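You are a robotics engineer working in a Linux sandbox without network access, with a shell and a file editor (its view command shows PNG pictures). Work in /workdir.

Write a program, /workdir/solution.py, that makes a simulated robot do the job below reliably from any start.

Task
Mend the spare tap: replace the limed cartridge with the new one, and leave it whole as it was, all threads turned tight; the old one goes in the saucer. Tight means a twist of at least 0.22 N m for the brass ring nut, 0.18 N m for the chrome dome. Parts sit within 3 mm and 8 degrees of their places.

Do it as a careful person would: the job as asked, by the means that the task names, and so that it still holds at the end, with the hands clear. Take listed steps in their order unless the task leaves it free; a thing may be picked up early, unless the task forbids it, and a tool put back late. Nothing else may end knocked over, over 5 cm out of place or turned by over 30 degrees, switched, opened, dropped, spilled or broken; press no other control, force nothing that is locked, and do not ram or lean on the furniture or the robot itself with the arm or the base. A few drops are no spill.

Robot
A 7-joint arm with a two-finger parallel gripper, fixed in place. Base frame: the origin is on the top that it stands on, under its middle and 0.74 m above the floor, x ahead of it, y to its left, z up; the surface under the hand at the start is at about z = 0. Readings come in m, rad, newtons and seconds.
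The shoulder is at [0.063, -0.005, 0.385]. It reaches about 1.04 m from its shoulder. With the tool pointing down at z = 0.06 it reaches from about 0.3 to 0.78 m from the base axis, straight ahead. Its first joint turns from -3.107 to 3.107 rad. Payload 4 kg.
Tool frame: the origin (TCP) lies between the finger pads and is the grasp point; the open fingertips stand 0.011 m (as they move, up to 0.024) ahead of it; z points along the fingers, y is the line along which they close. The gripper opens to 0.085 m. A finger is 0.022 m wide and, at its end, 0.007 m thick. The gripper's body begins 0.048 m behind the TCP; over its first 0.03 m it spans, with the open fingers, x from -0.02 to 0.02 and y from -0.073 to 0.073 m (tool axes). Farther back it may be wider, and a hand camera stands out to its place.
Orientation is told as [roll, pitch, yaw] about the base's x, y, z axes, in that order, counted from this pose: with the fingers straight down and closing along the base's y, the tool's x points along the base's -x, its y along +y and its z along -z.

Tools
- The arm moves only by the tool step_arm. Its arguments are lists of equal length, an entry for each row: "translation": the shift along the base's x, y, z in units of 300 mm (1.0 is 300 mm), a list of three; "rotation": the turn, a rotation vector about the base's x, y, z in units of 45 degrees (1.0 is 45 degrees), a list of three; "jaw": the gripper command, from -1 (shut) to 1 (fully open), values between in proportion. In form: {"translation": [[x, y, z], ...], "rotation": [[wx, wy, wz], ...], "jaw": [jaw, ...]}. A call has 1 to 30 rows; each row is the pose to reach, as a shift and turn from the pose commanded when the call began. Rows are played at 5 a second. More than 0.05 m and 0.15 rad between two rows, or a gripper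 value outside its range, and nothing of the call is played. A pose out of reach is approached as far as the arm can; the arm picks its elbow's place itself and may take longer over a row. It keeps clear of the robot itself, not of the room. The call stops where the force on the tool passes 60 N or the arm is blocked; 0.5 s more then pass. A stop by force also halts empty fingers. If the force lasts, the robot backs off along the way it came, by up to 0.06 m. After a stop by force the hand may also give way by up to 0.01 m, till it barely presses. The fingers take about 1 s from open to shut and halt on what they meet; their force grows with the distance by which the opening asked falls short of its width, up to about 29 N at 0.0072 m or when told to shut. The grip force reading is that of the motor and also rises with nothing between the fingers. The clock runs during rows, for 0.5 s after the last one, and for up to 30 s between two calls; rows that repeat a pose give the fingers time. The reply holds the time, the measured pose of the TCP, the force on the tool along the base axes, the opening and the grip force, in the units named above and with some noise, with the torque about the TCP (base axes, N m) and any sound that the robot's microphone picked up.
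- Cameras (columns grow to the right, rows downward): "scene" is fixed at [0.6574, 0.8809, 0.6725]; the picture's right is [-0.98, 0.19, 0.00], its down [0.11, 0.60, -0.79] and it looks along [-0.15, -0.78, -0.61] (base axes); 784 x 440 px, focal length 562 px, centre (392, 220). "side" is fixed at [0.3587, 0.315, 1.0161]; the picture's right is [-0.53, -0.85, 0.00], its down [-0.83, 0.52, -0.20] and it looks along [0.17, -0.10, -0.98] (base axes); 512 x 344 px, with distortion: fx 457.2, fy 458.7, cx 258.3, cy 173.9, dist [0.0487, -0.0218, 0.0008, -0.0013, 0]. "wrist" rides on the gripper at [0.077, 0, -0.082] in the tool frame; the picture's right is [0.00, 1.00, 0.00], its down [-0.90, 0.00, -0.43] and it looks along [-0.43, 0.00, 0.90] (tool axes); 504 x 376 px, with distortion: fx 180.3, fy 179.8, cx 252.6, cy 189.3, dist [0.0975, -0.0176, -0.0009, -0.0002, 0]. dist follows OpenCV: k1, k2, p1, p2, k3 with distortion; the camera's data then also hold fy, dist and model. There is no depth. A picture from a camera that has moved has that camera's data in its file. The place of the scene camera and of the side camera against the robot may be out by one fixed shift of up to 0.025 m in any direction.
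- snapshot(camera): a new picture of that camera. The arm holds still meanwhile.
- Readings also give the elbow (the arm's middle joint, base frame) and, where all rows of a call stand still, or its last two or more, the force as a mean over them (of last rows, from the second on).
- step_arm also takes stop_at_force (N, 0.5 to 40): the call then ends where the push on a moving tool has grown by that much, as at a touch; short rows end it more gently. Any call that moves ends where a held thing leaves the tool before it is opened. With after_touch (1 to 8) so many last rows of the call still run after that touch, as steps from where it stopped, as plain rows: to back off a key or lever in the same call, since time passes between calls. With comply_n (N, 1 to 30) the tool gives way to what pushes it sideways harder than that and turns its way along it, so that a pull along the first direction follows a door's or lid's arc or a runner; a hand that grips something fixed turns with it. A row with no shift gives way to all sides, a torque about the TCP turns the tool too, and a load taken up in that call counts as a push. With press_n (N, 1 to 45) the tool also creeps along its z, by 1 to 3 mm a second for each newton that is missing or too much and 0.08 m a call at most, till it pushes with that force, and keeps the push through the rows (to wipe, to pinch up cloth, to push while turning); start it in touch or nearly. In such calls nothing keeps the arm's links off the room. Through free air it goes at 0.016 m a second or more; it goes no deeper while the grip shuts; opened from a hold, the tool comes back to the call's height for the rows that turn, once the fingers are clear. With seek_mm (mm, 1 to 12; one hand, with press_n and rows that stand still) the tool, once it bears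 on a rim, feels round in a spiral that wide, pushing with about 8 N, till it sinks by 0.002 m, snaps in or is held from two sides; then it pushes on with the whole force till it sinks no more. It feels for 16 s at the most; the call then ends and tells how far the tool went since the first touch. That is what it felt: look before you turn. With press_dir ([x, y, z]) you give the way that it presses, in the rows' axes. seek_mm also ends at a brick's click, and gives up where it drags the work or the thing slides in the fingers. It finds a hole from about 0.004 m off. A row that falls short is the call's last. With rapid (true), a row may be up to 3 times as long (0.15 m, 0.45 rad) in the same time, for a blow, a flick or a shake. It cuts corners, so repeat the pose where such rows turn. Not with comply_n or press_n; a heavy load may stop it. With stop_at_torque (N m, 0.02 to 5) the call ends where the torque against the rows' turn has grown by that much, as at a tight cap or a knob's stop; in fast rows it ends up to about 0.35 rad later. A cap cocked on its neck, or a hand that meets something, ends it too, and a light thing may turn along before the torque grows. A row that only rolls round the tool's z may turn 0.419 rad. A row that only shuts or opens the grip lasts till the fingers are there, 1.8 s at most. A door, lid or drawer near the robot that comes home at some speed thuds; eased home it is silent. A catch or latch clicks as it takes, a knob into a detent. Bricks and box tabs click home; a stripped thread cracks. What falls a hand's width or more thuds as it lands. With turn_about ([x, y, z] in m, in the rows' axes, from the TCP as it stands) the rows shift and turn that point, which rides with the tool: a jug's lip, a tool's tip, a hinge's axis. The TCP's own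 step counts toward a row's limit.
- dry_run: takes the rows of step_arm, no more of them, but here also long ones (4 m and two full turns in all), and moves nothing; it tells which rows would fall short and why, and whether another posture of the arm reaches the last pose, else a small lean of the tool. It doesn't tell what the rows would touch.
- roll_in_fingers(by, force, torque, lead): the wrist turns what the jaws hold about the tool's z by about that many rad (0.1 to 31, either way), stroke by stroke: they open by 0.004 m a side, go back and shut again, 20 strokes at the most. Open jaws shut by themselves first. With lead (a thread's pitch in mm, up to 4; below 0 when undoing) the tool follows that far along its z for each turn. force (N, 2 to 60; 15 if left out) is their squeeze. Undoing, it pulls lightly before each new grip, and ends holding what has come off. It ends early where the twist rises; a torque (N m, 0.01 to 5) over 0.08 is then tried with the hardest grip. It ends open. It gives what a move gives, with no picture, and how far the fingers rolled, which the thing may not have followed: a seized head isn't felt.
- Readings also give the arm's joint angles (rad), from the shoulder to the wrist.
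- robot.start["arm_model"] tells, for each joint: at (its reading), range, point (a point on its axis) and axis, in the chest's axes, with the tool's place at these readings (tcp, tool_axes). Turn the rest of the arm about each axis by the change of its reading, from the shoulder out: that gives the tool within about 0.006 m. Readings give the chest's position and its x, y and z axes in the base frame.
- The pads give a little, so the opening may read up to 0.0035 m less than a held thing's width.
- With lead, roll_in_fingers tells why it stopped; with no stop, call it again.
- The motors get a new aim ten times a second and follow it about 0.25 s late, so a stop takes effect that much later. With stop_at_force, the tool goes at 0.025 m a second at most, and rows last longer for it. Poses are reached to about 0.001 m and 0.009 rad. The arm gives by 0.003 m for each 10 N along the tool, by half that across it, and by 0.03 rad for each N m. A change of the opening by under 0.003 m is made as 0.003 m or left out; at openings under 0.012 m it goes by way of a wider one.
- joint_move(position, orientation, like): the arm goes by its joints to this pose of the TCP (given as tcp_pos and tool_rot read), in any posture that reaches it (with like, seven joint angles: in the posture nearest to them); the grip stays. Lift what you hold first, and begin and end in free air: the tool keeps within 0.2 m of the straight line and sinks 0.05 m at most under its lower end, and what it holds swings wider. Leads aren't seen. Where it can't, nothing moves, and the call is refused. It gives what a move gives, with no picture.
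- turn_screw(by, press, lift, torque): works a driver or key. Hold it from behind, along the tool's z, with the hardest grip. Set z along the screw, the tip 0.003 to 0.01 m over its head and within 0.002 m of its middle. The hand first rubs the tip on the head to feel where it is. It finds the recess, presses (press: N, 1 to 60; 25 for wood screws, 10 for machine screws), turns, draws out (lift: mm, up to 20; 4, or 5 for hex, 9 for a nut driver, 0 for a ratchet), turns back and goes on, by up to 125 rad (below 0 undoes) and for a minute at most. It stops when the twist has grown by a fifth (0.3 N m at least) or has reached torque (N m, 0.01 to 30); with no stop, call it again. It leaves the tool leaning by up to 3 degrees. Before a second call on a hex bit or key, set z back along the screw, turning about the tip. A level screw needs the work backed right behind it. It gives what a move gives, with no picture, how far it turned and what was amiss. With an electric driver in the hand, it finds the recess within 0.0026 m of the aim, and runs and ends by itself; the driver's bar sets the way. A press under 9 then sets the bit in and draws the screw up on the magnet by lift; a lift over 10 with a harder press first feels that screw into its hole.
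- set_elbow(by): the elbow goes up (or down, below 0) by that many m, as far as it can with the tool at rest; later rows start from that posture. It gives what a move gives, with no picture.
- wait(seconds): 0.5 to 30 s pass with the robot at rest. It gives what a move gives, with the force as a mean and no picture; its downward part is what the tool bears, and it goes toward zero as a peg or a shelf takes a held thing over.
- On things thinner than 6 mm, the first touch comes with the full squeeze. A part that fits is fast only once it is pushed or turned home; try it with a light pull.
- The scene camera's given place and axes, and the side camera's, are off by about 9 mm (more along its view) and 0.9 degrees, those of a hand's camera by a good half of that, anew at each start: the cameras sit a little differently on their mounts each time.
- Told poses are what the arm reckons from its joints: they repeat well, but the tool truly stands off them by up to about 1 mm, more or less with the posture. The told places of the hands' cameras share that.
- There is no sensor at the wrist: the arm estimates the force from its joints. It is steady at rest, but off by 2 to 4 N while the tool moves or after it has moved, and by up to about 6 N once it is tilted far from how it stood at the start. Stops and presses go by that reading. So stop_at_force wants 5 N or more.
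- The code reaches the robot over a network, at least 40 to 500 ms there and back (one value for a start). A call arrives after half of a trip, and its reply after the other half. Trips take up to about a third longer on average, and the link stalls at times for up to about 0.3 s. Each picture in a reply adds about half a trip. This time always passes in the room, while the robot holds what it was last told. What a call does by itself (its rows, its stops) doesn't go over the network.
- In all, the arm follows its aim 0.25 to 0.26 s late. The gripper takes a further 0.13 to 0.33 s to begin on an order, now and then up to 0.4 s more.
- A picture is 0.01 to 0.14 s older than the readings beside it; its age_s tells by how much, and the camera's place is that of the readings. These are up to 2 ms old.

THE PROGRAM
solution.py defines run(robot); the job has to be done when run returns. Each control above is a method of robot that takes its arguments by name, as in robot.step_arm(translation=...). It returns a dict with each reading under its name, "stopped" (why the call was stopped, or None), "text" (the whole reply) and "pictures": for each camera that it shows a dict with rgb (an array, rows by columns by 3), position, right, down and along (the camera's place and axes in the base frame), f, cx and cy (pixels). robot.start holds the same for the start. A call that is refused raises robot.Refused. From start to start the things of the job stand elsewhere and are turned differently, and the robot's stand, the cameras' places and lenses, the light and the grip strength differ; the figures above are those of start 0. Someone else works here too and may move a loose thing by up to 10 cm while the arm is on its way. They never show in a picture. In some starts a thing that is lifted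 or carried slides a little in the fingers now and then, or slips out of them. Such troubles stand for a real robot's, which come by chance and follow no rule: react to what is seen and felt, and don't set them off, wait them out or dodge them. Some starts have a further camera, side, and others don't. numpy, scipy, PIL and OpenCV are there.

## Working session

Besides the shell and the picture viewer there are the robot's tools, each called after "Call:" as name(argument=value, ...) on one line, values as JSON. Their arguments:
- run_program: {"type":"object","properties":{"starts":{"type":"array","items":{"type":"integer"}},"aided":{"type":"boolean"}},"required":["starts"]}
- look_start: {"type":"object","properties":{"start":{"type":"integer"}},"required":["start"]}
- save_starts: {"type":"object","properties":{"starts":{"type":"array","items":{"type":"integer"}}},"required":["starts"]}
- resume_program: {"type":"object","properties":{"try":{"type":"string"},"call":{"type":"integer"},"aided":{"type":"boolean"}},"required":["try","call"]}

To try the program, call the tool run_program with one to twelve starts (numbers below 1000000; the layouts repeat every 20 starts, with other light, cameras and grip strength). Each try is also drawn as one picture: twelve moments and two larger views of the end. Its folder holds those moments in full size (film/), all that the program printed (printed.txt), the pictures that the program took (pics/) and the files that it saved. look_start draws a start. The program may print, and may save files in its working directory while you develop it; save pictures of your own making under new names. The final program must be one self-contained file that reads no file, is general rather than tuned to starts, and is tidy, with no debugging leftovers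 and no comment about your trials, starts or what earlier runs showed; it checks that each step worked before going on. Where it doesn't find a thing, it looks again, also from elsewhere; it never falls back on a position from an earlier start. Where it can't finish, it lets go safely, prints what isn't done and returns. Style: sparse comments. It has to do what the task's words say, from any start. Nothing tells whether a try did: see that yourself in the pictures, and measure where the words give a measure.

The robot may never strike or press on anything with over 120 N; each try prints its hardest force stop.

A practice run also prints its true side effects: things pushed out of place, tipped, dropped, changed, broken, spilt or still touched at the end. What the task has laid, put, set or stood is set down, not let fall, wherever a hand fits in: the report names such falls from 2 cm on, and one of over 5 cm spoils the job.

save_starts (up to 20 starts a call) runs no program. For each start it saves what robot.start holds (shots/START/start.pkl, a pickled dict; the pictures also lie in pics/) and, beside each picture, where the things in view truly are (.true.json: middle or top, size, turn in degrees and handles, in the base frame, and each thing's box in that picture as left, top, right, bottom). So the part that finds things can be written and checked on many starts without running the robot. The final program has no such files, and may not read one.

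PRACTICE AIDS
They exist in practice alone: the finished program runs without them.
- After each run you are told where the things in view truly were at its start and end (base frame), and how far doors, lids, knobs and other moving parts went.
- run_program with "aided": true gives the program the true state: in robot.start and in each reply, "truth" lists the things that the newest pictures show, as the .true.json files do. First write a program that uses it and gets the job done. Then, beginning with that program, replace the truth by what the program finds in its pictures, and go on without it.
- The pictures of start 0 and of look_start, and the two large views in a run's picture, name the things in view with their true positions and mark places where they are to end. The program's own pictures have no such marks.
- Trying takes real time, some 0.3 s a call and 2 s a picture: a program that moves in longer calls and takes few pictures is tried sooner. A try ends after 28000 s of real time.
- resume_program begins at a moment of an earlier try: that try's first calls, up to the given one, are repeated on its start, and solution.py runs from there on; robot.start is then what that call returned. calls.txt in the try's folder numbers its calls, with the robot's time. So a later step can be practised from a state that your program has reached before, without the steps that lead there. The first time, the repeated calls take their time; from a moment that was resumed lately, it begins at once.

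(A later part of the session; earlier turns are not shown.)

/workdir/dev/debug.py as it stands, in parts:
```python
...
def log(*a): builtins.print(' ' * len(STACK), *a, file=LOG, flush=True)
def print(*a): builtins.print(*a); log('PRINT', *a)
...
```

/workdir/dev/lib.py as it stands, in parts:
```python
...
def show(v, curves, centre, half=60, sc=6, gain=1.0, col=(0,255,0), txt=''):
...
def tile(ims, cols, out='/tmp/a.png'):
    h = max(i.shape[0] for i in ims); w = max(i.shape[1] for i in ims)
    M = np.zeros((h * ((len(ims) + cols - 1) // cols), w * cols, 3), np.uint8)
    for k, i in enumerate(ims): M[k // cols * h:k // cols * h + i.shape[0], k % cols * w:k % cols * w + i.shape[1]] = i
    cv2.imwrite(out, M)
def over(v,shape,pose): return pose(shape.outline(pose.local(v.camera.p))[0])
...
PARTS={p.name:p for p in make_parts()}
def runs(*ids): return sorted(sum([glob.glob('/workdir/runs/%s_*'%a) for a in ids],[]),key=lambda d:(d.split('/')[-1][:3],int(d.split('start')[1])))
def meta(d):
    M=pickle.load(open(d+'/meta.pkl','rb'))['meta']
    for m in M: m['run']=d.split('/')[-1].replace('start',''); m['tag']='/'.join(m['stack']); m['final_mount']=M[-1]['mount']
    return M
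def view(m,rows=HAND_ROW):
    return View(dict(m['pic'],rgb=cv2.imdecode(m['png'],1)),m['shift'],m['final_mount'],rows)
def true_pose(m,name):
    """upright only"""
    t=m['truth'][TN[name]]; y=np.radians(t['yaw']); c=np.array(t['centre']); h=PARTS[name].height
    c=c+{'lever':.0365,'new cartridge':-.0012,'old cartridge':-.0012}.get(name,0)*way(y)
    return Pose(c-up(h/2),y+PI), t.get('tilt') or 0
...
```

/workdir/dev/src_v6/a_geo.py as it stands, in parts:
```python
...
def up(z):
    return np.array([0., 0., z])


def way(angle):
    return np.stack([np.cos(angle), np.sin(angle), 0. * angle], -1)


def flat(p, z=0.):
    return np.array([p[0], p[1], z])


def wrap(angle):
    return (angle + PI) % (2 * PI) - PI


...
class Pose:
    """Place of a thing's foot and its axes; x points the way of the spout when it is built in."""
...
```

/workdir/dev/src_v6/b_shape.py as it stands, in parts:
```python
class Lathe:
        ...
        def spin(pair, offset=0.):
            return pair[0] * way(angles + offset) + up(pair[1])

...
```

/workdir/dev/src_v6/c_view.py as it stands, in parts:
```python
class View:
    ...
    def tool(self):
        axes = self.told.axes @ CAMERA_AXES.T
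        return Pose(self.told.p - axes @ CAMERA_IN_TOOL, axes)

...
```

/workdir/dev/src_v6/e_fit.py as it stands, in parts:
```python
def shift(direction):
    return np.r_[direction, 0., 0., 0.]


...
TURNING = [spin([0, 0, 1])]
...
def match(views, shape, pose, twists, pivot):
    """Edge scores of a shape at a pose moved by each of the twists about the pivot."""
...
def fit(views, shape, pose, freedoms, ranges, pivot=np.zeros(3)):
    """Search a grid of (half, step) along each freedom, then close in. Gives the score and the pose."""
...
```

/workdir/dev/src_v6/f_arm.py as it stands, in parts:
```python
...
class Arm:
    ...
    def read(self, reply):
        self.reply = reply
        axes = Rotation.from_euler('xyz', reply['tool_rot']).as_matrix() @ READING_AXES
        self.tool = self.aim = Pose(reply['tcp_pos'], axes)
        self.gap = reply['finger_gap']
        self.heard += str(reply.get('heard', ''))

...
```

```bash
cd /workdir; ls runs/037_start103; grep -n "put_on (lever" runs/037_start103/log.txt; n=$(grep -n "put_on (lever" runs/037_start103/log.txt | head -1 | cut -d: -f1); n=${n:-$(grep -n "put_on" runs/037_start103/log.txt | tail -2 | head -1 | cut -d: -f1)}; grep -n "TRUTH" runs/037_start103/log.txt | grep -i "lever\|new cart\|tap\|body" | cut -c1-140 | tail -70
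```

```text
calls.txt
film
film.png
log.txt
meta.pkl
pics
printed.txt
solution.py
1: TRUTH  spare tap body ([0.554, 0.108, 0.067], -104.0, 0)
2: TRUTH  new cartridge ([0.358, -0.034, 0.033], -140.0, 0)
4: TRUTH  chrome lever ([0.551, 0.098, 0.173], -104.0, 0)
22:    TRUTH  spare tap leaflet ([0.561, -0.225, 0.133], -136.0, 0)
114:    TRUTH held chrome lever ([0.552, 0.098, 0.182], -104.0, 0)
116:    TRUTH held chrome lever ([0.552, 0.098, 0.213], -104.0, 0)
118:    TRUTH held chrome lever ([0.552, 0.098, 0.227], -104.0, 0)
125:     TRUTH held chrome lever ([0.414, 0.222, 0.227], -147.0, 0)
133:     TRUTH held chrome lever ([0.414, 0.222, 0.086], -147.0, 0)
136:    TRUTH held chrome lever ([0.414, 0.222, 0.016], -147.0, 0)
510:    TRUTH held new cartridge ([0.358, -0.034, 0.042], -140.0, 0)
512:    TRUTH held new cartridge ([0.358, -0.034, 0.194], -140.0, 0)
516:    TRUTH held new cartridge ([0.542, 0.061, 0.194], -104.0, 0)
522:    TRUTH held new cartridge ([0.542, 0.061, 0.179], -104.0, 0)
525:   TRUTH held new cartridge ([0.542, 0.061, 0.139], -104.0, 0)
714:    TRUTH held chrome lever ([0.415, 0.222, 0.025], -147.0, 0)
716:    TRUTH held chrome lever ([0.414, 0.222, 0.227], -147.0, 0)
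720:    TRUTH held chrome lever ([0.548, 0.098, 0.225], -98.0, 3)
726:    TRUTH held chrome lever ([0.548, 0.099, 0.211], -98.0, 3)
729:   TRUTH held chrome lever ([0.548, 0.099, 0.173], -98.0, 3)
738:    TRUTH held chrome lever ([0.548, 0.098, 0.174], -98.0, 0)
```

```bash
cd /workdir; sed -n 675,775p runs/037_start103/log.txt | cut -c1-260
```

```text
    . 351 step_arm  t 873.4 [0.5425, 0.0624, 0.1459] F [0.7, 1.5, -0.1] Tz 0.01 gap 0.072 q7 -1.278 el 0.07 
    . 352 step_arm  t 875.9 [0.5425, 0.0627, 0.146] F [1.5, 1.0, -0.5] Tz 0.02 gap 0.072 q7 -0.133 el -0.01 
    . 353 step_arm  t 878.2 [0.5428, 0.0623, 0.146] F [1.3, 0.6, -1.7] Tz -0.02 gap 0.072 q7 0.726 el -0.06 
    . 354 step_arm  t 880.3 [0.5426, 0.0625, 0.1465] F [1.9, 1.0, -1.5] Tz -0.06 gap 0.0535 q7 0.724 el -0.06 
   TRUTH held chrome dome ([0.543, 0.063, 0.137], -55.0, 0)
   . 355 step_arm {'stop_at_torque': 0.5} t 883.2 [0.5427, 0.0627, 0.1466] F [2.3, -0.1, -1.3] Tz 0.02 gap 0.0532 q7 0.661 el -0.06 stopped in row 6: the torque grew by the amount asked; the commanded pose is now the measured one
   > holds_fast ()
    . 356 step_arm  t 885.2 [0.5427, 0.0627, 0.1466] F [5.0, 0.3, -10.2] Tz -0.01 gap 0.0532 q7 0.661 el -0.06 
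    . 357 step_arm  t 886.5 [0.5427, 0.0627, 0.1466] F [2.0, -0.3, -1.4] Tz -0.01 gap 0.0532 q7 0.661 el -0.06 
   < holds_fast True cpu 0.0
  > release ()
   . 358 step_arm  t 888.6 [0.5427, 0.0627, 0.1466] F [2.4, -0.2, -1.4] Tz -0.04 gap 0.0785 q7 0.661 el -0.06 
   . 359 step_arm  t 890.1 [0.5428, 0.0629, 0.1497] F [1.4, 0.9, -2.8] Tz -0.09 gap 0.0785 q7 0.663 el -0.06 
   . 360 step_arm  t 892.2 [0.543, 0.063, 0.19] F [-0.1, -0.1, -2.0] Tz 0.0 gap 0.0785 q7 0.686 el -0.06 
 > put_on ( lever)
  > find_tap ()
   > fit_board ( P(0.5475 0.0814 0.0000 y76.5 t0) 0.0100)
    . 361 step_arm  t 893.6 [0.5422, 0.0633, 0.2404] F [1.2, 1.8, -1.5] Tz -0.18 gap 0.0785 q7 0.712 el -0.06 
    . 362 step_arm  t 896.1 [0.4788, 0.0698, 0.24] F [1.8, 1.7, 0.6] Tz 0.03 gap 0.0785 q7 -0.065 el -0.02 
    pic 47
   < fit_board (P(0.5471 0.0815 0.0000 y76.3 t0) [0.3503 0.404  0.1856 0.106 ]) cpu 0.2
  < find_tap P(0.5429 0.0624 0.0000 y76.3 t0) cpu 0.2
  > take ( lever)
   > fetch ( lever)
    > inspect ( lever)
     . 364 step_arm  t 899.3 [0.3449, 0.144, 0.2346] F [0.7, -0.4, 0.1] Tz -0.08 gap 0.0785 q7 0.321 el -0.04 
     . 365 step_arm {'stop_at_force': 8.0} t 907.0 [0.3449, 0.1437, 0.0699] F [0.8, 2.6, -0.7] Tz -0.11 gap 0.0785 q7 0.122 el -0.02 
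     pic 48
     fit (0.9420 P(0.3836 0.2020 0.0000 y31.7 t0))
     < find_mark (0.8231 [0.3834 0.2026 0.025 ] 0.5446) cpu 0.0
    < inspect True cpu 0.3
   > grasp ( lever G(0.3836 0.2020 0.0240 h0.55 l0.00 o0.067 b0.00))
    > close_on ( lever G(0.3836 0.2020 0.0240 h0.55 l0.00 o0.067 b0.00) 0.0380)
     . 367 step_arm  t 909.8 [0.3444, 0.1435, 0.2354] F [-0.1, 0.1, 0.0] Tz 0.0 gap 0.0673 q7 0.316 el -0.04 
     . 368 step_arm  t 911.7 [0.3838, 0.2023, 0.2347] F [0.8, -0.9, -0.8] Tz 0.0 gap 0.0673 q7 -0.152 el -0.04 
     . 369 step_arm {'stop_at_force': 8.0} t 919.7 [0.3838, 0.2025, 0.0621] F [2.9, 2.0, -0.2] Tz -0.07 gap 0.0673 q7 -0.267 el -0.03 
     . 370 step_arm {'stop_at_force': 6.0} t 922.3 [0.3835, 0.202, 0.0238] F [1.1, 0.8, -1.4] Tz -0.05 gap 0.0673 q7 -0.274 el -0.02 
     . 371 step_arm  t 924.6 [0.3836, 0.2022, 0.0241] F [2.4, -0.1, -0.4] Tz -0.05 gap 0.042 q7 -0.274 el -0.02 
   > lift ()
    TRUTH held chrome lever ([0.415, 0.222, 0.025], -147.0, 0)
    . 372 step_arm  t 927.2 [0.3841, 0.2019, 0.0327] F [1.5, -0.4, -2.5] Tz -0.12 gap 0.042 q7 -0.271 el -0.02 
    TRUTH held chrome lever ([0.414, 0.222, 0.227], -147.0, 0)
    . 373 step_arm  t 929.5 [0.3833, 0.2023, 0.2354] F [1.0, 3.0, -2.9] Tz -0.09 gap 0.042 q7 -0.171 el -0.04 
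  > insert ( lever)
   > bring ( [0.5429 0.0624 0.157 ] 1.3279 0.0000 0.0400)
    TRUTH held chrome lever ([0.548, 0.098, 0.225], -98.0, 3)
    . 374 step_arm  t 932.1 [0.5432, 0.0619, 0.235] F [1.1, 3.1, 0.3] Tz -0.08 gap 0.0415 q7 0.923 el -0.08 
    > see_foot ()
     pic 49
     fit (0.7122 P(0.5433 0.0621 0.2108 y76.0 t0))
    < see_foot 0.2107 cpu 0.1
    TRUTH held chrome lever ([0.548, 0.099, 0.211], -98.0, 3)
    . 376 step_arm  t 934.0 [0.5428, 0.0621, 0.221] F [0.6, 1.7, -0.9] Tz -0.12 gap 0.0415 q7 0.922 el -0.08 
   < bring 0.1813 cpu 0.1
   TRUTH held chrome lever ([0.548, 0.099, 0.173], -98.0, 3)
   . 377 step_arm {'stop_at_force': 6.0} t 936.8 [0.5428, 0.0622, 0.1833] F [0.0, 0.9, 0.5] Tz -0.12 gap 0.0415 q7 0.897 el -0.08 stopped in row 3: the force on the tool changed by as much as was asked; the commanded pose now lies on the row's line, as far alo
   . 378 step_arm {'stop_at_force': 6.0} t 938.2 [0.5428, 0.0622, 0.1833] F [1.6, 2.2, -0.7] Tz -0.11 gap 0.0415 q7 0.897 el -0.08 stopped in row 2: the force on the tool changed by as much as was asked; the commanded pose now lies on the row's line, as far al
   > see_foot ()
    pic 50
    fit (0.6618 P(0.5429 0.0624 0.1582 y76.4 t0))
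   < see_foot 0.1581 cpu 0.1
  > press_home ( lever)
   > grip_afresh ( 0.1830)
    TRUTH held chrome lever ([0.548, 0.098, 0.174], -98.0, 0)
    . 380 step_arm  t 940.8 [0.5428, 0.0621, 0.1832] F [2.3, 2.3, -0.8] Tz -0.1 gap 0.06 q7 0.897 el -0.08 
    . 381 step_arm  t 942.0 [0.5427, 0.0621, 0.1819] F [2.6, 0.7, 0.3] Tz 0.01 gap 0.06 q7 0.897 el -0.08 
    . 382 step_arm  t 944.0 [0.5428, 0.0621, 0.182] F [2.7, 0.6, 0.4] Tz 0.01 gap 0.0415 q7 0.897 el -0.08 
   . 383 step_arm {'stop_at_force': 35} t 945.8 [0.5429, 0.0626, 0.1792] F [-7.0, 1.9, 24.8] Tz -0.22 gap 0.0415 q7 0.888 el -0.08 heard: snap
   . 384 step_arm  t 947.0 [0.5428, 0.0626, 0.1792] F [2.4, 5.1, 1.0] Tz -0.19 gap 0.0415 q7 0.888 el -0.08 
  > release ()
   . 385 step_arm  t 949.1 [0.5429, 0.0623, 0.1808] F [0.9, 1.0, 0.3] Tz -0.11 gap 0.0668 q7 0.897 el -0.08 
   . 386 step_arm  t 950.5 [0.5429, 0.0621, 0.1839] F [-0.4, 2.2, -0.2] Tz 0.07 gap 0.0668 q7 0.899 el -0.08 
   . 387 step_arm  t 952.6 [0.543, 0.0621, 0.2237] F [0.3, 0.1, -1.9] Tz 0.0 gap 0.0668 q7 0.927 el -0.08 
  > lever_sits_right ()
   > find_tap ()
    > fit_board ( P(0.5471 0.0815 0.0000 y76.3 t0) 0.0100)
     . 388 step_arm  t 953.9 [0.543, 0.0621, 0.2396] F [1.3, 1.2, -0.4] Tz -0.08 gap 0.0668 q7 0.937 el -0.08 
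     . 389 step_arm  t 956.8 [0.4783, 0.0701, 0.2398] F [2.0, 1.2, 0.2] Tz -0.02 gap 0.0668 q7 -0.087 el -0.03 
     pic 51
    < fit_board (P(0.5475 0.0818 0.0000 y76.3 t0) [0.2745 0.4113 0.1646 0.1082]) cpu 0.1
   < find_tap P(0.5432 0.0627 0.0000 y76.3 t0) cpu 0.1
   . 391 step_arm  t 958.8 [0.4741, 0.0531, 0.2393] F [0.0, 1.9, -0.9] Tz -0.01 gap 0.0668 q7 -0.075 el -0.02 
   . 392 step_arm {'stop_at_force': 8.0} t 960.0 [0.4736, 0.0537, 0.2344] F [0.3, 1.7, 0.6] Tz -0.14 gap 0.0668 q7 -0.079 el -0.02 
   pic 52
   < find_mark (0.7190 [0.5426 0.0625 0.182 ] 1.4190) cpu 0.0
  < lever_sits_right True cpu 0.2
 > discard ( old cartridge)
  > saucer_is_filled ()
   > find_saucer ()
    . 394 step_arm  t 961.9 [0.4732, 0.0537, 0.2499] F [0.6, 1.0, -1.1] Tz -0.11 gap 0.0668 q7 -0.073 el -0.02 
    . 395 step_arm  t 964.2 [0.631, 0.2271, 0.2496] F [2.4, 0.7, -0.9] Tz -0.14 gap 0.0668 q7 -0.124 el -0.03 
    pic 53
    fit (1.4499 P(0.7382 0.2695 0.0000 y0.0 t0))
   < find_saucer  cpu 0.1
  < saucer_is_filled True cpu 0.1
 . 397 step_arm  t 966.6 [0.6312, 0.2262, 0.3297] F [0.9, -0.7, -1.7] Tz -0.19 gap 0.0668 q7 -0.098 el -0.03 
 PRINT Done.
```

```bash
cd /workdir; cat > dev/slides.py <<'E'
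import re,glob,sys
import numpy as np
for f in sorted(glob.glob('runs/*/log.txt')):
    stack=''; seen=set()
    for l in open(f):
        s=l.strip()
        m=re.match(r'TRUTH held (.*?) \(\[(.*?)\], (.*?), (.*?)\)',s)
        if m and m.group(4) not in('None',):
            t=float(m.group(4))
            if 1<t<25 and m.group(1) not in seen:
                seen.add(m.group(1)); print(f.split('/')[1],m.group(1),m.group(2),m.group(3),t)
E
python3 dev/slides.py | awk '{print}' | grep -v "^03[1-6]\|^02[5-9]" | cut -c1-110 | tail -70
```

```text
020_start8 brass ring nut 0.492, 0.29, 0.148 158.0 3.0
020_start8 chrome dome 0.492, 0.292, 0.162 -134.0 2.0
021_start0 limed cartridge 0.498, 0.193, 0.149 -105.0 2.0
021_start11 limed cartridge 0.676, 0.344, 0.055 -151.0 3.0
021_start12 chrome lever 0.522, 0.491, 0.044 -111.0 2.0
021_start12 brass ring nut 0.581, 0.287, 0.148 113.0 7.0
021_start13 chrome dome 0.557, 0.19, 0.213 50.0 2.0
021_start13 brass ring nut 0.558, 0.19, 0.147 -169.0 2.0
021_start2 chrome lever 0.476, 0.235, 0.224 -149.0 4.0
021_start3 chrome dome 0.542, 0.055, 0.153 66.0 21.0
021_start3 brass ring nut 0.544, 0.063, 0.142 -22.0 3.0
021_start4 new cartridge 0.518, 0.267, 0.156 167.0 2.0
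021_start6 brass ring nut 0.515, 0.153, 0.147 -168.0 8.0
021_start6 chrome lever 0.482, 0.142, 0.419 -163.0 4.0
030_start12 chrome lever 0.571, 0.33, 0.235 178.0 12.0
030_start18 chrome lever 0.479, 0.367, 0.224 -139.0 4.0
030_start21 chrome lever 0.621, 0.037, 0.224 -107.0 3.0
030_start3 chrome lever 0.741, 0.26, 0.237 -180.0 15.0
030_start36 chrome lever 0.517, 0.285, 0.218 -152.0 15.0
030_start45 chrome lever 0.236, 0.623, 0.016 -130.0 3.0
030_start59 chrome lever 0.631, 0.266, 0.213 -153.0 24.0
030_start7 chrome lever 0.453, 0.438, 0.214 -153.0 24.0
037_start100 chrome lever 0.685, 0.14, 0.224 -169.0 4.0
037_start101 chrome lever 0.645, -0.013, 0.226 179.0 2.0
037_start103 chrome lever 0.548, 0.098, 0.225 -98.0 3.0
037_start108 chrome lever 0.528, 0.295, 0.225 -173.0 2.0
037_start110 chrome lever 0.582, 0.187, 0.223 -140.0 4.0
037_start111 chrome dome 0.493, 0.194, 0.142 51.0 2.0
037_start111 brass ring nut 0.493, 0.196, 0.145 -10.0 12.0
```

```bash
cd /workdir; for d in runs/037_* runs/021_*; do t=$(grep -m1 "spare tap body" $d/log.txt | sed 's/.*\], //'); echo "$d tap $t :: $(grep 'TRUTH.*chrome lever' $d/log.txt | sed 's/.*(\[[^,]*,[^,]*, //; s/[])]//g' | tr '\n' '|' | cut -c1-330)"; done
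```

```text
runs/037_start100 tap -106.0, 0) :: 0.173, -106.0, 0|0.182, -106.0, 0|0.214, -106.0, 0|0.227, -106.0, 0|0.224, -169.0, 4|0.084, -169.0, 4|0.015, -169.0, 3|0.016, -169.0, 0|0.025, -169.0, 0|0.224, -169.0, 3|0.225, -105.0, 3|0.21, -105.0, 3|0.173, -105.0, 3|0.174, -105.0, 0|
runs/037_start101 tap 149.0, 0) :: 0.173, 149.0, 0|0.182, 149.0, 0|0.213, 149.0, 0|0.227, 149.0, 0|0.227, 179.0, 0|0.086, 179.0, 0|0.016, 179.0, 0|0.025, 179.0, 0|0.226, 179.0, 2|0.226, 149.0, 2|0.222, 149.0, 2|0.177, 149.0, 2|0.174, 150.0, 0|
runs/037_start102 tap -137.0, 0) :: 0.173, -137.0, 0|0.182, -137.0, 0|0.213, -137.0, 0|0.227, -137.0, 0|0.227, -156.0, 0|0.084, -156.0, 0|0.085, -156.0, 0|0.084, -156.0, 0|0.016, -156.0, 0|0.025, -156.0, 0|0.228, -156.0, 0|0.227, -138.0, 0|0.213, -138.0, 0|0.174, -138.0, 0|
runs/037_start103 tap -104.0, 0) :: 0.173, -104.0, 0|0.182, -104.0, 0|0.213, -104.0, 0|0.227, -104.0, 0|0.227, -147.0, 0|0.086, -147.0, 0|0.016, -147.0, 0|0.025, -147.0, 0|0.227, -147.0, 0|0.225, -98.0, 3|0.211, -98.0, 3|0.173, -98.0, 3|0.174, -98.0, 0|
runs/037_start104 tap -101.0, 0) :: 0.173, -101.0, 0|0.182, -101.0, 0|0.213, -101.0, 0|0.227, -101.0, 0|0.227, -131.0, 0|0.086, -131.0, 0|0.016, -131.0, 0|0.025, -131.0, 0|0.228, -131.0, 0|0.227, -100.0, 0|0.213, -100.0, 0|0.174, -100.0, 0|
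runs/037_start105 tap -113.0, 0) :: 0.173, -113.0, 0|0.182, -113.0, 0|0.213, -113.0, 0|0.227, -113.0, 0|0.227, -104.0, 0|0.085, -104.0, 0|0.016, -104.0, 0|0.025, -104.0, 0|0.227, -104.0, 0|0.227, -114.0, 0|0.213, -114.0, 0|0.174, -114.0, 0|
runs/037_start106 tap -124.0, 0) :: 0.173, -124.0, 0|0.182, -124.0, 0|0.213, -124.0, 0|0.227, -124.0, 0|0.03, -130.0, 130|0.019, -120.0, 118|0.012, -120.0, 176|0.021, -120.0, 176|0.219, -120.0, 176|0.323, -117.0, 151|0.322, -110.0, 151|0.252, -36.0, 87|0.252, -60.0, 87|0.125, -60.0, 87|0.055, -68.0, 90|0.049, -66.0, 90|0.016, -44.0, 90|0.024, -44.0, 90|0.028, -53.
runs/037_start107 tap -122.0, 0) :: 0.173, -122.0, 0|0.182, -122.0, 0|0.213, -122.0, 0|0.227, -122.0, 0|0.227, -130.0, 0|0.085, -130.0, 0|0.016, -133.0, 0|0.025, -133.0, 0|0.228, -133.0, 0|0.227, -121.0, 0|0.213, -121.0, 0|0.174, -121.0, 0|
runs/037_start108 tap -171.0, 0) :: 0.173, -171.0, 0|0.181, -171.0, 0|0.214, -171.0, 0|0.227, -171.0, 0|0.228, -132.0, 0|0.086, -132.0, 0|0.016, -132.0, 0|0.025, -131.0, 0|0.012, -80.0, 176|0.022, -80.0, 176|0.219, -80.0, 176|0.22, -125.0, 176|0.081, -125.0, 176|0.081, -125.0, 176|0.012, -125.0, 176|0.021, -125.0, 176|0.22, -125.0, 176|0.323, -122.0, 150|0.017, -6
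runs/037_start109 tap -157.0, 0) :: 0.173, -157.0, 0|0.182, -157.0, 0|0.214, -157.0, 0|0.227, -157.0, 0|0.227, -126.0, 0|0.086, -126.0, 0|0.016, -126.0, 0|0.025, -126.0, 0|0.228, -126.0, 0|0.227, -159.0, 0|0.214, -159.0, 0|0.174, -159.0, 0|
runs/037_start110 tap -139.0, 0) :: 0.173, -139.0, 0|0.181, -139.0, 0|0.213, -139.0, 0|0.227, -139.0, 0|0.227, -143.0, 0|0.086, -143.0, 0|0.016, -143.0, 0|0.025, -143.0, 0|0.227, -143.0, 0|0.223, -140.0, 4|0.21, -140.0, 4|0.173, -140.0, 4|0.174, -140.0, 0|
runs/037_start111 tap -123.0, 0) :: 0.173, -123.0, 0|0.182, -123.0, 0|0.213, -123.0, 0|0.227, -123.0, 0|0.227, -136.0, 0|0.084, -136.0, 0|0.016, -136.0, 0|0.025, -136.0, 0|0.228, -136.0, 0|0.227, -123.0, 0|0.213, -123.0, 0|0.174, -123.0, 0|
runs/021_start0 tap -106.0, 0) :: 0.173, -106.0, 0|0.182, -106.0, 0|0.228, -106.0, 0|0.227, -165.0, 0|0.046, -165.0, 0|0.016, -165.0, 0|0.025, -165.0, 0|0.227, -165.0, 0|0.232, -165.0, 0|0.232, -156.0, 0|0.227, -107.0, 0|0.213, -106.0, 0|0.174, -106.0, 0|
runs/021_start1 tap 149.0, 0) :: 0.173, 149.0, 0|0.183, 149.0, 0|0.227, 149.0, 0|0.227, -171.0, 0|0.046, -171.0, 0|0.016, -171.0, 0|0.026, -171.0, 0|0.227, -171.0, 0|0.232, -171.0, 0|0.232, 165.0, 0|0.232, 149.0, 0|0.213, 149.0, 0|0.174, 149.0, 0|
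runs/021_start10 tap -139.0, 0) :: 0.173, -139.0, 0|0.181, -139.0, 0|0.227, -139.0, 0|0.227, -140.0, 0|0.044, -140.0, 0|0.046, -140.0, 0|0.044, -140.0, 0|0.016, -140.0, 0|0.025, -140.0, 0|0.227, -140.0, 0|0.232, -140.0, 0|0.233, -161.0, 0|0.232, -139.0, 0|0.213, -139.0, 0|0.174, -139.0, 0|
runs/021_start11 tap -123.0, 0) :: 0.173, -123.0, 0|0.181, -123.0, 0|0.227, -123.0, 0|0.228, -130.0, 0|0.046, -130.0, 0|0.016, -130.0, 0|0.025, -130.0, 0|0.227, -130.0, 0|0.232, -130.0, 0|0.231, -154.0, 0|0.227, -122.0, 0|0.213, -122.0, 0|0.174, -122.0, 0|
runs/021_start12 tap 158.0, 0) :: 0.173, 158.0, 0|0.181, 158.0, 0|0.227, 158.0, 0|0.227, -112.0, 0|0.044, -111.0, 2|0.016, -111.0, 1|0.025, -111.0, 0|0.227, -111.0, 0|0.233, -111.0, 0|0.232, -150.0, 0|0.228, 159.0, 0|0.213, 159.0, 0|0.175, 159.0, 0|
runs/021_start13 tap -126.0, 0) :: 0.173, -126.0, 0|0.182, -126.0, 0|0.227, -126.0, 0|0.227, -137.0, 0|0.045, -137.0, 0|0.016, -137.0, 0|0.025, -137.0, 0|0.227, -137.0, 0|0.232, -137.0, 0|0.232, -159.0, 0|0.227, -126.0, 0|0.213, -126.0, 0|0.175, -126.0, 0|
runs/021_start2 tap -137.0, 0) :: 0.173, -137.0, 0|0.182, -137.0, 0|0.227, -137.0, 0|0.224, -149.0, 4|0.043, -149.0, 4|0.015, -149.0, 3|0.016, -149.0, 0|0.016, -152.0, 0|0.025, -152.0, 0|0.227, -152.0, 0|0.232, -152.0, 0|0.232, -173.0, 0|0.224, -140.0, 3|0.211, -140.0, 3|0.173, -140.0, 3|0.173, -140.0, 0|
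runs/021_start3 tap -104.0, 0) :: 0.173, -104.0, 0|0.182, -104.0, 0|0.227, -104.0, 0|0.227, -148.0, 0|0.045, -148.0, 0|0.016, -148.0, 0|0.025, -148.0, 0|0.227, -148.0, 0|0.232, -148.0, 0|0.231, -173.0, 0|0.227, -104.0, 0|0.213, -104.0, 0|0.174, -104.0, 0|
runs/021_start4 tap -101.0, 0) :: 0.173, -101.0, 0|0.181, -101.0, 0|0.228, -101.0, 0|0.228, -129.0, 0|0.046, -129.0, 0|0.016, -129.0, 0|0.025, -129.0, 0|0.227, -129.0, 0|0.232, -129.0, 0|0.232, -149.0, 0|0.227, -100.0, 0|0.213, -100.0, 0|0.174, -100.0, 0|
runs/021_start6 tap -124.0, 0) :: 0.173, -124.0, 0|0.182, -124.0, 0|0.227, -124.0, 0|0.227, -139.0, 0|0.045, -139.0, 0|0.046, -139.0, 0|0.046, -139.0, 0|0.016, -139.0, 0|0.016, -131.0, 0|0.016, -131.0, 0|0.025, -131.0, 0|0.227, -131.0, 0|0.232, -131.0, 0|0.232, -161.0, 1|0.422, -161.0, 1|0.422, -161.0, 0|0.422, -41.0, 0|0.422, -165.0, 0|0.422, 79.0, 0|0.232, -16
runs/021_start7 tap -122.0, 0) :: 0.173, -122.0, 0|0.182, -122.0, 0|0.227, -122.0, 0|0.227, -128.0, 0|0.045, -128.0, 0|0.045, -128.0, 0|0.016, -128.0, 0|0.025, -128.0, 0|0.228, -128.0, 0|0.232, -128.0, 0|0.232, -150.0, 0|0.232, -122.0, 0|0.213, -122.0, 0|0.174, -122.0, 0|
runs/021_start9 tap -157.0, 0) :: 0.173, -157.0, 0|0.182, -157.0, 0|0.227, -157.0, 0|0.227, -126.0, 0|0.046, -126.0, 0|0.016, -126.0, 0|0.025, -126.0, 0|0.227, -126.0, 0|0.232, -126.0, 0|0.232, -143.0, 0|0.232, -157.0, 0|0.213, -157.0, 0|0.174, -157.0, 0|
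```

```bash
cd /workdir; cat dev/lib.py; cat dev/t_hold.py | head -50; cat dev/pics.py
```

```text
import sys,glob,pickle,os,json
for f in sorted(glob.glob('/workdir/dev/src/*.py')): exec(open(f).read())
np.set_printoptions(precision=2, suppress=True, linewidth=200)
def show(v, curves, centre, half=60, sc=6, gain=1.0, col=(0,255,0), txt=''):
    u = v.pixel(centre).round().astype(int); x0, y0 = np.clip(u - half,-190,560)
    im = cv2.copyMakeBorder(v.rgb, 300, 300, 300, 300, 0)[y0 + 300:y0 + 300 + 2 * half, x0 + 300:x0 + 300 + 2 * half]
    im = cv2.resize(np.clip(im * float(gain), 0, 255).astype(np.uint8), None, fx=sc, fy=sc, interpolation=cv2.INTER_CUBIC)[:, :, ::-1].copy()
    for cv in curves:
        for p in (v.pixel(cv) - [x0, y0] + .5) * sc - .5:
            cv2.circle(im, tuple(map(int, np.round(p))), 1, col, -1)
    if txt: cv2.putText(im,txt,(3,14),0,.45,(0,255,255),1)
    return im
def tile(ims, cols, out='/tmp/a.png'):
    h = max(i.shape[0] for i in ims); w = max(i.shape[1] for i in ims)
    M = np.zeros((h * ((len(ims) + cols - 1) // cols), w * cols, 3), np.uint8)
    for k, i in enumerate(ims): M[k // cols * h:k // cols * h + i.shape[0], k % cols * w:k % cols * w + i.shape[1]] = i
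    cv2.imwrite(out, M)
def over(v,shape,pose): return pose(shape.outline(pose.local(v.camera.p))[0])
def oldrun(d,mount=np.zeros(6)):
    F=sorted(glob.glob(d+'/*.pkl')); D=[pickle.load(open(f,'rb')) for f in F]
    sh=np.mean([View(x['pic']).tool().p-x['p'] for x in D],0); out={}
    for f,x in zip(F,D):
        v=View(x['pic'],sh,mount); v.d=x; out[f.split('/')[-1][3:-4]]=v
    return out

TN = {'lever': 'chrome lever', 'dome': 'chrome dome', 'nut': 'brass ring nut', 'old cartridge': 'limed cartridge', 'new cartridge': 'new cartridge'}
PARTS={p.name:p for p in make_parts()}
def runs(*ids): return sorted(sum([glob.glob('/workdir/runs/%s_*'%a) for a in ids],[]),key=lambda d:(d.split('/')[-1][:3],int(d.split('start')[1])))
def meta(d):
    M=pickle.load(open(d+'/meta.pkl','rb'))['meta']
    for m in M: m['run']=d.split('/')[-1].replace('start',''); m['tag']='/'.join(m['stack']); m['final_mount']=M[-1]['mount']
    return M
def view(m,rows=HAND_ROW):
    return View(dict(m['pic'],rgb=cv2.imdecode(m['png'],1)),m['shift'],m['final_mount'],rows)
def true_pose(m,name):
    """upright only"""
    t=m['truth'][TN[name]]; y=np.radians(t['yaw']); c=np.array(t['centre']); h=PARTS[name].height
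    c=c+{'lever':.0365,'new cartridge':-.0012,'old cartridge':-.0012}.get(name,0)*way(y)
    return Pose(c-up(h/2),y+PI), t.get('tilt') or 0
def true_tap(m):
    t=m['truth']['spare tap body']; y=np.radians(t['yaw']); return Pose(flat(np.array(t['centre'])+.0468*way(y)),y+PI)
exec(open('/workdir/dev/lib.py').read())
import collections,time
R=collections.defaultdict(list)
for d in runs('020','021'):
    M=meta(d); cnt=collections.Counter()
    for m in M:
        if not m['held'] or 'held' not in m['tag'] or 'recover' in m['tag']: continue
        key=(m['held'],m['stack'][0],m['stack'][-1]); cnt[key]+=1
        if cnt[key]>1: continue
        part=PARTS[m['held']]; v=view(m); tool=Pose(m['p'],m['R'])
        if tool.axes[2,2]>-.95: continue
        h=bearing(tool.axes[:,1])+PI/2
        g=Pose(tool(m['foot']),h-m['twist'])
        x,y,z=tool.axes.T
        t0=time.time()
        piv=up(part.grip-.012)
        s,P=fit([v],part.shape,Pose(g.p+.007*z,g.axes),[shift(z),shift(x),spin(y)],[(.011,.001),(.004,.002),(.3,.1)],piv)
        s1,P1=fit([v],part.shape,Pose(g.p+.007*z,g.axes),[shift(z)],[(.011,.001)],piv)
        T,t=true_pose(m,m['held']); c=up(part.height/2)
        e=(P(c)-T(c))@tool.axes*1000; e1=(P1(c)-T(c))@tool.axes*1000
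        R[(m['held'],m['stack'][-1])].append([s,*e,np.degrees(P.tilt)-t,s1,*e1])
        if abs(e).max()>2.5 or abs(np.degrees(P.tilt)-t)>5 or abs(e1).max()>2.5: print(m['run'],m['n'],key,'%.2f'%s,e,'tilt %.0f/%d'%(np.degrees(P.tilt),t),'%.2f'%s1,e1,'slide',(T.p-g.p)@tool.axes*1000)
for k,r in sorted(R.items()):
    r=np.array(r); print(k,len(r),'min',r[:,[0,5]].min(0),'med',np.median(r,0),'sd',r.std(0))
exec(open('/workdir/dev/lib.py').read())
d='/workdir/runs/%s_start%s'%tuple(sys.argv[1:3]); M=meta(d)
ims=[]
for k in sys.argv[3:]:
    m=M[int(k)-1]; im=cv2.imdecode(m['png'],1)[:,:,::-1].copy(); cv2.putText(im,k+' '+m['tag'][-30:],(3,14),0,.45,(0,255,255)); ims.append(im)
tile(ims,3)
```

```bash
cd /workdir; cat > dev/t_yaw.py <<'E'
exec(open('/workdir/dev/lib.py').read())
E=[]
for d in runs('037','030'):
    for m in meta(d):
        if m['held']!='lever' or m['stack'][-1]!='see_foot' or 'rearrange' in m['tag'] or 'pick_off' in m['tag']: continue
        part=PARTS['lever']; v=view(m); tool=Pose(m['p'],m['R']); hp,ha=m['hold']
        g=Pose(tool(hp),tool.axes@ha)
        if g.tilt>.1: continue
        T,t=true_pose(m,'lever')
        s0,P0=fit([v],part.shape,g,[shift(up(1.))],[(.011,.001)])
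        s,P=fit([v],part.shape,g,[shift(up(1.))]+TURNING,[(.011,.001),(.24,.03)])
        e0,e=np.degrees(wrap(g.yaw-T.yaw)),np.degrees(wrap(P.yaw-T.yaw))
        E.append((e0,e,t,(P0.p[2]-P.p[2])*1000))
        if abs(e0)>2 or abs(e)>2 or t>1: print(m['run'],m['n'],m['tag'][:40],'%.2f %.2f'%(s0,s),'before %.1f after %.1f tilt %d dz %.1f'%E[-1])
E=np.array(E); print(len(E),E.mean(0),E.std(0))
E
python3 dev/t_yaw.py
```

```text
030_12 40 let_go/park/set_down/bring/see_foot 0.82 1.07 before -3.7 after -0.6 tilt 7 dz 0.4
030_12 41 let_go/park/set_down/see_foot 0.59 1.10 before -5.7 after -0.2 tilt 0 dz 0.1
030_18 24 take_off lever/park/set_down/bring/see_f 1.20 1.30 before 0.7 after 0.3 tilt 4 dz 0.3
037_100 19 take_off lever/park/touch_down/bring/see 0.87 1.08 before 2.1 after 0.2 tilt 4 dz 10.5
037_100 20 take_off lever/park/touch_down/see_foot 0.97 1.36 before 2.1 after -0.4 tilt 2 dz 1.3
037_100 48 put_on lever/insert lever/bring/see_foot 1.11 1.11 before -0.4 after -0.4 tilt 3 dz 0.0
037_100 49 put_on lever/insert lever/see_foot 1.18 1.20 before -0.4 after -0.2 tilt 3 dz -0.1
037_101 53 put_on lever/insert lever/bring/see_foot 1.14 1.14 before -0.1 after -0.0 tilt 2 dz 0.0
037_101 54 put_on lever/insert lever/see_foot 1.34 1.37 before -0.1 after 0.1 tilt 2 dz 0.0
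037_103 49 put_on lever/insert lever/bring/see_foot 0.71 1.13 before -6.0 after -0.0 tilt 3 dz 0.3
037_103 50 put_on lever/insert lever/see_foot 0.66 1.06 before -5.6 after -0.3 tilt 3 dz -0.3
037_108 108 put_on lever/insert lever/bring/see_foot 1.18 1.36 before 1.0 after -0.4 tilt 2 dz 0.3
037_108 109 put_on lever/insert lever/see_foot 1.24 1.40 before 1.0 after -0.3 tilt 2 dz -0.3
037_109 49 put_on lever/insert lever/see_foot 0.99 1.15 before 2.0 after 0.0 tilt 0 dz 0.1
037_110 48 put_on lever/insert lever/bring/see_foot 0.97 1.13 before 1.1 after -0.5 tilt 4 dz 1.1
037_110 49 put_on lever/insert lever/see_foot 0.88 1.02 before 1.1 after -0.6 tilt 4 dz -8.8
71 [-0.13  0.04  0.63  0.12] [1.42 0.61 1.41 2.84]
```

```bash
cd /workdir; cat > dev/t_yaw.py <<'E'
exec(open('/workdir/dev/lib.py').read())
E=[]
for d in runs('037','030','031','032','033','034','035','036'):
    try: M=meta(d)
    except Exception: continue
    for m in M:
        if m['held']!='lever' or m['stack'][-1]!='see_foot' or 'rearrange' in m['tag'] or 'pick_off' in m['tag']: continue
        part=PARTS['lever']; v=view(m); tool=Pose(m['p'],m['R']); hp,ha=m['hold']
        g=Pose(tool(hp),tool.axes@ha)
        if g.tilt>.1: continue
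        T,t=true_pose(m,'lever')
        if t>10: continue
        zt=T.p[2]+.0365*np.sin(np.radians(t))-.0036
        s0,P0=fit([v],part.shape,g,[shift(up(1.))],[(.011,.001)])
        s,P=fit([v],part.shape,g,[shift(up(1.))]+TURNING,[(.011,.001),(.24,.03)])
        s2,P2=fit([v],part.shape,g,[shift(up(1.))]+TURNING+[spin(tool.axes[:,1])],[(.011,.001),(.24,.03),(.16,.04)],up(part.grip-.012))
        E.append((*[np.degrees(wrap(x.yaw-T.yaw)) for x in (g,P,P2)],t,np.degrees(P2.tilt),*[(x.p[2]-zt)*1000 for x in (P0,P,P2)]))
        if max(map(abs,E[-1][5:]))>2.5 or t>1: print(m['run'],m['n'],m['tag'][-20:],'%.2f %.2f %.2f'%(s0,s,s2),'yaw %.1f %.1f %.1f tilt %d %.1f dz %.1f %.1f %.1f'%E[-1])
E=np.array(E); print(len(E),np.median(E,0),E.std(0))
E
python3 dev/t_yaw.py
```

```text
030_7 19 _down/bring/see_foot 1.01 1.06 1.08 yaw 0.1 -0.6 0.3 tilt 0 11.7 dz -1.4 -1.8 -3.1
030_12 40 _down/bring/see_foot 0.82 1.07 1.15 yaw -3.7 -0.6 2.0 tilt 7 10.3 dz 1.0 0.6 -0.6
030_18 24 _down/bring/see_foot 1.20 1.30 1.50 yaw 0.7 0.3 -0.8 tilt 4 9.1 dz 1.2 0.9 -0.1
030_45 19 _down/bring/see_foot 1.02 1.10 1.28 yaw -0.0 1.3 1.6 tilt 0 12.5 dz 0.8 -11.6 -0.9
031_60 54 lever/bring/see_foot 1.00 1.05 1.32 yaw 0.5 0.1 0.2 tilt 4 3.4 dz -1.3 -1.2 1.1
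031_60 55 nsert lever/see_foot 1.10 1.10 1.30 yaw 0.3 0.4 0.3 tilt 4 3.3 dz 1.0 1.0 0.4
031_63 47 lever/bring/see_foot 0.81 1.17 1.32 yaw -5.4 0.9 1.2 tilt 4 8.8 dz 0.6 0.6 -0.2
031_63 48 nsert lever/see_foot 0.64 1.20 1.30 yaw -5.5 -0.8 1.3 tilt 4 10.0 dz -0.4 -0.4 -0.5
031_65 53 lever/bring/see_foot 1.17 1.20 1.32 yaw -0.3 -0.8 1.7 tilt 3 7.3 dz -2.1 -1.8 -1.0
031_65 54 nsert lever/see_foot 1.17 1.21 1.22 yaw -0.5 -0.8 -0.4 tilt 3 1.0 dz -1.0 -0.7 -0.7
031_71 19 _down/bring/see_foot 0.99 1.03 1.16 yaw 0.7 1.1 0.7 tilt 0 5.0 dz -9.6 -2.8 -3.0
032_73 70 lever/bring/see_foot 0.80 1.28 1.37 yaw -4.0 0.0 -0.5 tilt 6 8.2 dz 0.8 0.5 -0.4
032_73 71 nsert lever/see_foot 0.78 1.35 1.38 yaw -4.1 -0.4 -0.6 tilt 6 10.8 dz 1.6 1.6 0.2
032_74 19 _down/bring/see_foot 1.07 1.14 1.14 yaw -0.4 -0.0 -0.5 tilt 0 10.3 dz -1.2 -1.3 -2.9
032_75 20 rk/set_down/see_foot 0.95 0.95 1.05 yaw 0.4 0.5 0.5 tilt 0 6.6 dz -20.1 -20.1 -13.5
032_76 47 lever/bring/see_foot 1.17 1.22 1.45 yaw -0.2 -0.0 0.8 tilt 0 3.5 dz 3.9 3.7 -0.5
032_79 20 _down/bring/see_foot 0.99 1.02 1.27 yaw -0.0 0.8 0.1 tilt 2 5.3 dz -0.9 -0.0 -0.5
032_79 50 lever/bring/see_foot 0.90 1.27 1.29 yaw 1.1 -0.4 -0.2 tilt 4 1.2 dz 0.6 0.7 0.4
032_79 51 nsert lever/see_foot 0.87 1.24 1.25 yaw 1.1 -0.5 -0.4 tilt 4 0.5 dz 0.8 0.5 0.5
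033_64 19 _down/bring/see_foot 1.12 1.12 1.23 yaw 0.1 0.2 0.5 tilt 0 4.8 dz -16.4 -16.4 -17.7
033_65 26 rk/set_down/see_foot 1.16 1.18 1.27 yaw 0.5 0.3 0.6 tilt 6 4.5 dz 0.3 0.4 0.2
033_70 20 rk/set_down/see_foot 1.18 1.45 1.55 yaw 1.6 0.7 0.9 tilt 2 1.9 dz -0.8 -0.7 -0.5
037_100 19 _down/bring/see_foot 0.87 1.08 1.26 yaw 2.1 0.2 0.2 tilt 4 9.7 dz -0.8 -11.3 -0.8
037_100 20 /touch_down/see_foot 0.97 1.36 1.38 yaw 2.1 -0.4 0.0 tilt 2 7.6 dz 0.0 -1.2 -1.3
037_100 48 lever/bring/see_foot 1.11 1.11 1.11 yaw -0.4 -0.4 -0.4 tilt 3 1.0 dz 0.8 0.8 0.9
037_100 49 nsert lever/see_foot 1.18 1.20 1.27 yaw -0.4 -0.2 -0.3 tilt 3 4.0 dz 1.5 1.6 0.9
037_101 53 lever/bring/see_foot 1.14 1.14 1.34 yaw -0.1 -0.0 -0.1 tilt 2 6.1 dz -9.6 -9.6 0.1
037_101 54 nsert lever/see_foot 1.34 1.37 1.54 yaw -0.1 0.1 0.7 tilt 2 5.4 dz -0.6 -0.6 -0.9
037_103 21 /touch_down/see_foot 0.95 1.06 1.10 yaw -0.3 0.1 0.1 tilt 0 7.9 dz -14.3 -14.6 -0.8
037_103 49 lever/bring/see_foot 0.71 1.13 1.19 yaw -6.0 -0.0 -1.5 tilt 3 5.1 dz -0.1 -0.3 1.7
037_103 50 nsert lever/see_foot 0.66 1.06 1.17 yaw -5.6 -0.3 1.7 tilt 3 7.6 dz -0.6 -0.3 0.5
037_108 108 lever/bring/see_foot 1.18 1.36 1.47 yaw 1.0 -0.4 0.3 tilt 2 3.9 dz -0.5 -0.8 -0.3
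037_108 109 nsert lever/see_foot 1.24 1.40 1.45 yaw 1.0 -0.3 -0.4 tilt 2 1.7 dz -1.0 -0.7 -0.5
037_110 48 lever/bring/see_foot 0.97 1.13 1.20 yaw 1.1 -0.5 -0.5 tilt 4 2.4 dz 1.0 -0.1 -0.2
037_110 49 nsert lever/see_foot 0.88 1.02 1.28 yaw 1.1 -0.6 -0.8 tilt 4 7.6 dz -15.4 -6.6 -1.3
037_111 55 nsert lever/see_foot 0.99 1.07 1.14 yaw 0.7 -0.2 -0.6 tilt 0 2.7 dz -14.1 0.9 0.3
191 [ 0.1  -0.    0.05  0.    2.96  0.24  0.16  0.05] [1.24 0.57 0.81 1.35 3.24 2.88 2.69 1.79]
```

```bash
cd /workdir; cat > dev/t_yaw2.py <<'E'
exec(open('/workdir/dev/lib.py').read())
ims=[]
for d,n in (('037_start101',53),('037_start103',21),('037_start110',49),('037_start111',55),('033_start64',19),('037_start100',19)):
    m=meta('/workdir/runs/'+d)[n-1]
    part=PARTS['lever']; v=view(m); tool=Pose(m['p'],m['R']); hp,ha=m['hold']
    g=Pose(tool(hp),tool.axes@ha); T,t=true_pose(m,'lever')
    s,P=fit([v],part.shape,g,[shift(up(1.))]+TURNING,[(.011,.001),(.24,.03)])
    s0,P0=fit([v],part.shape,g,[shift(up(1.))],[(.011,.001)])
    zs=np.arange(-24,8)*.001; base=Pose(flat(P.p,T.p[2]+.0365*np.sin(np.radians(t))-.0036),P.axes)
    print(d,hp,np.round(match([v],part.shape,base,np.outer(zs,shift(up(1.))),base.p),2))
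    ims.append(show(v,[over(v,part.shape,P0)],P.p+up(.02)+.03*way(P.yaw),half=120,sc=2,txt=d))
tile(ims,3)
E
python3 dev/t_yaw2.py
```

```text
037_start101 [0.   0.   0.03] [1.07 1.09 1.1  1.1  1.11 1.08 1.06 1.04 1.02 1.02 1.04 1.07 1.07 1.09 1.12 1.13 1.12 1.08 1.06 1.04 1.03 1.   1.   1.07 1.05 0.94 0.84 0.81 0.86 0.84 0.78 0.75]
037_start103 [0.   0.   0.03] [0.84 0.88 0.92 0.96 0.97 0.98 0.99 1.01 1.03 1.06 1.06 1.02 1.   0.97 0.94 0.92 0.9  0.87 0.84 0.83 0.81 0.82 0.86 0.91 0.95 0.94 0.82 0.65 0.59 0.64 0.68 0.65]
037_start110 [0.   0.   0.03] [0.44 0.44 0.45 0.48 0.54 0.59 0.64 0.7  0.78 0.84 0.87 0.89 0.93 0.94 0.95 0.97 0.99 1.01 1.   0.95 0.95 0.96 0.91 0.96 0.97 0.92 0.88 0.83 0.71 0.57 0.48 0.4 ]
037_start111 [0.   0.   0.03] [0.59 0.59 0.58 0.57 0.57 0.59 0.59 0.64 0.7  0.76 0.8  0.81 0.8  0.82 0.86 0.88 0.88 0.89 0.88 0.86 0.86 0.83 0.83 0.9  1.03 1.06 0.97 0.95 0.99 0.96 0.88 0.77]
033_start64 [0.   0.   0.03] [1.1  1.14 1.17 1.18 1.18 1.18 1.12 1.12 1.12 1.07 0.97 0.9  0.83 0.82 0.83 0.85 0.83 0.8  0.79 0.79 0.82 0.85 0.92 0.92 0.97 0.93 0.77 0.74 0.74 0.71 0.67 0.59]
037_start100 [0.   0.   0.03] [0.59 0.63 0.68 0.7  0.74 0.76 0.77 0.81 0.87 0.92 0.96 1.02 1.06 1.06 1.02 0.98 0.94 0.88 0.83 0.77 0.75 0.81 0.95 1.04 1.01 0.92 0.87 0.8  0.76 0.61 0.47 0.43]
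```

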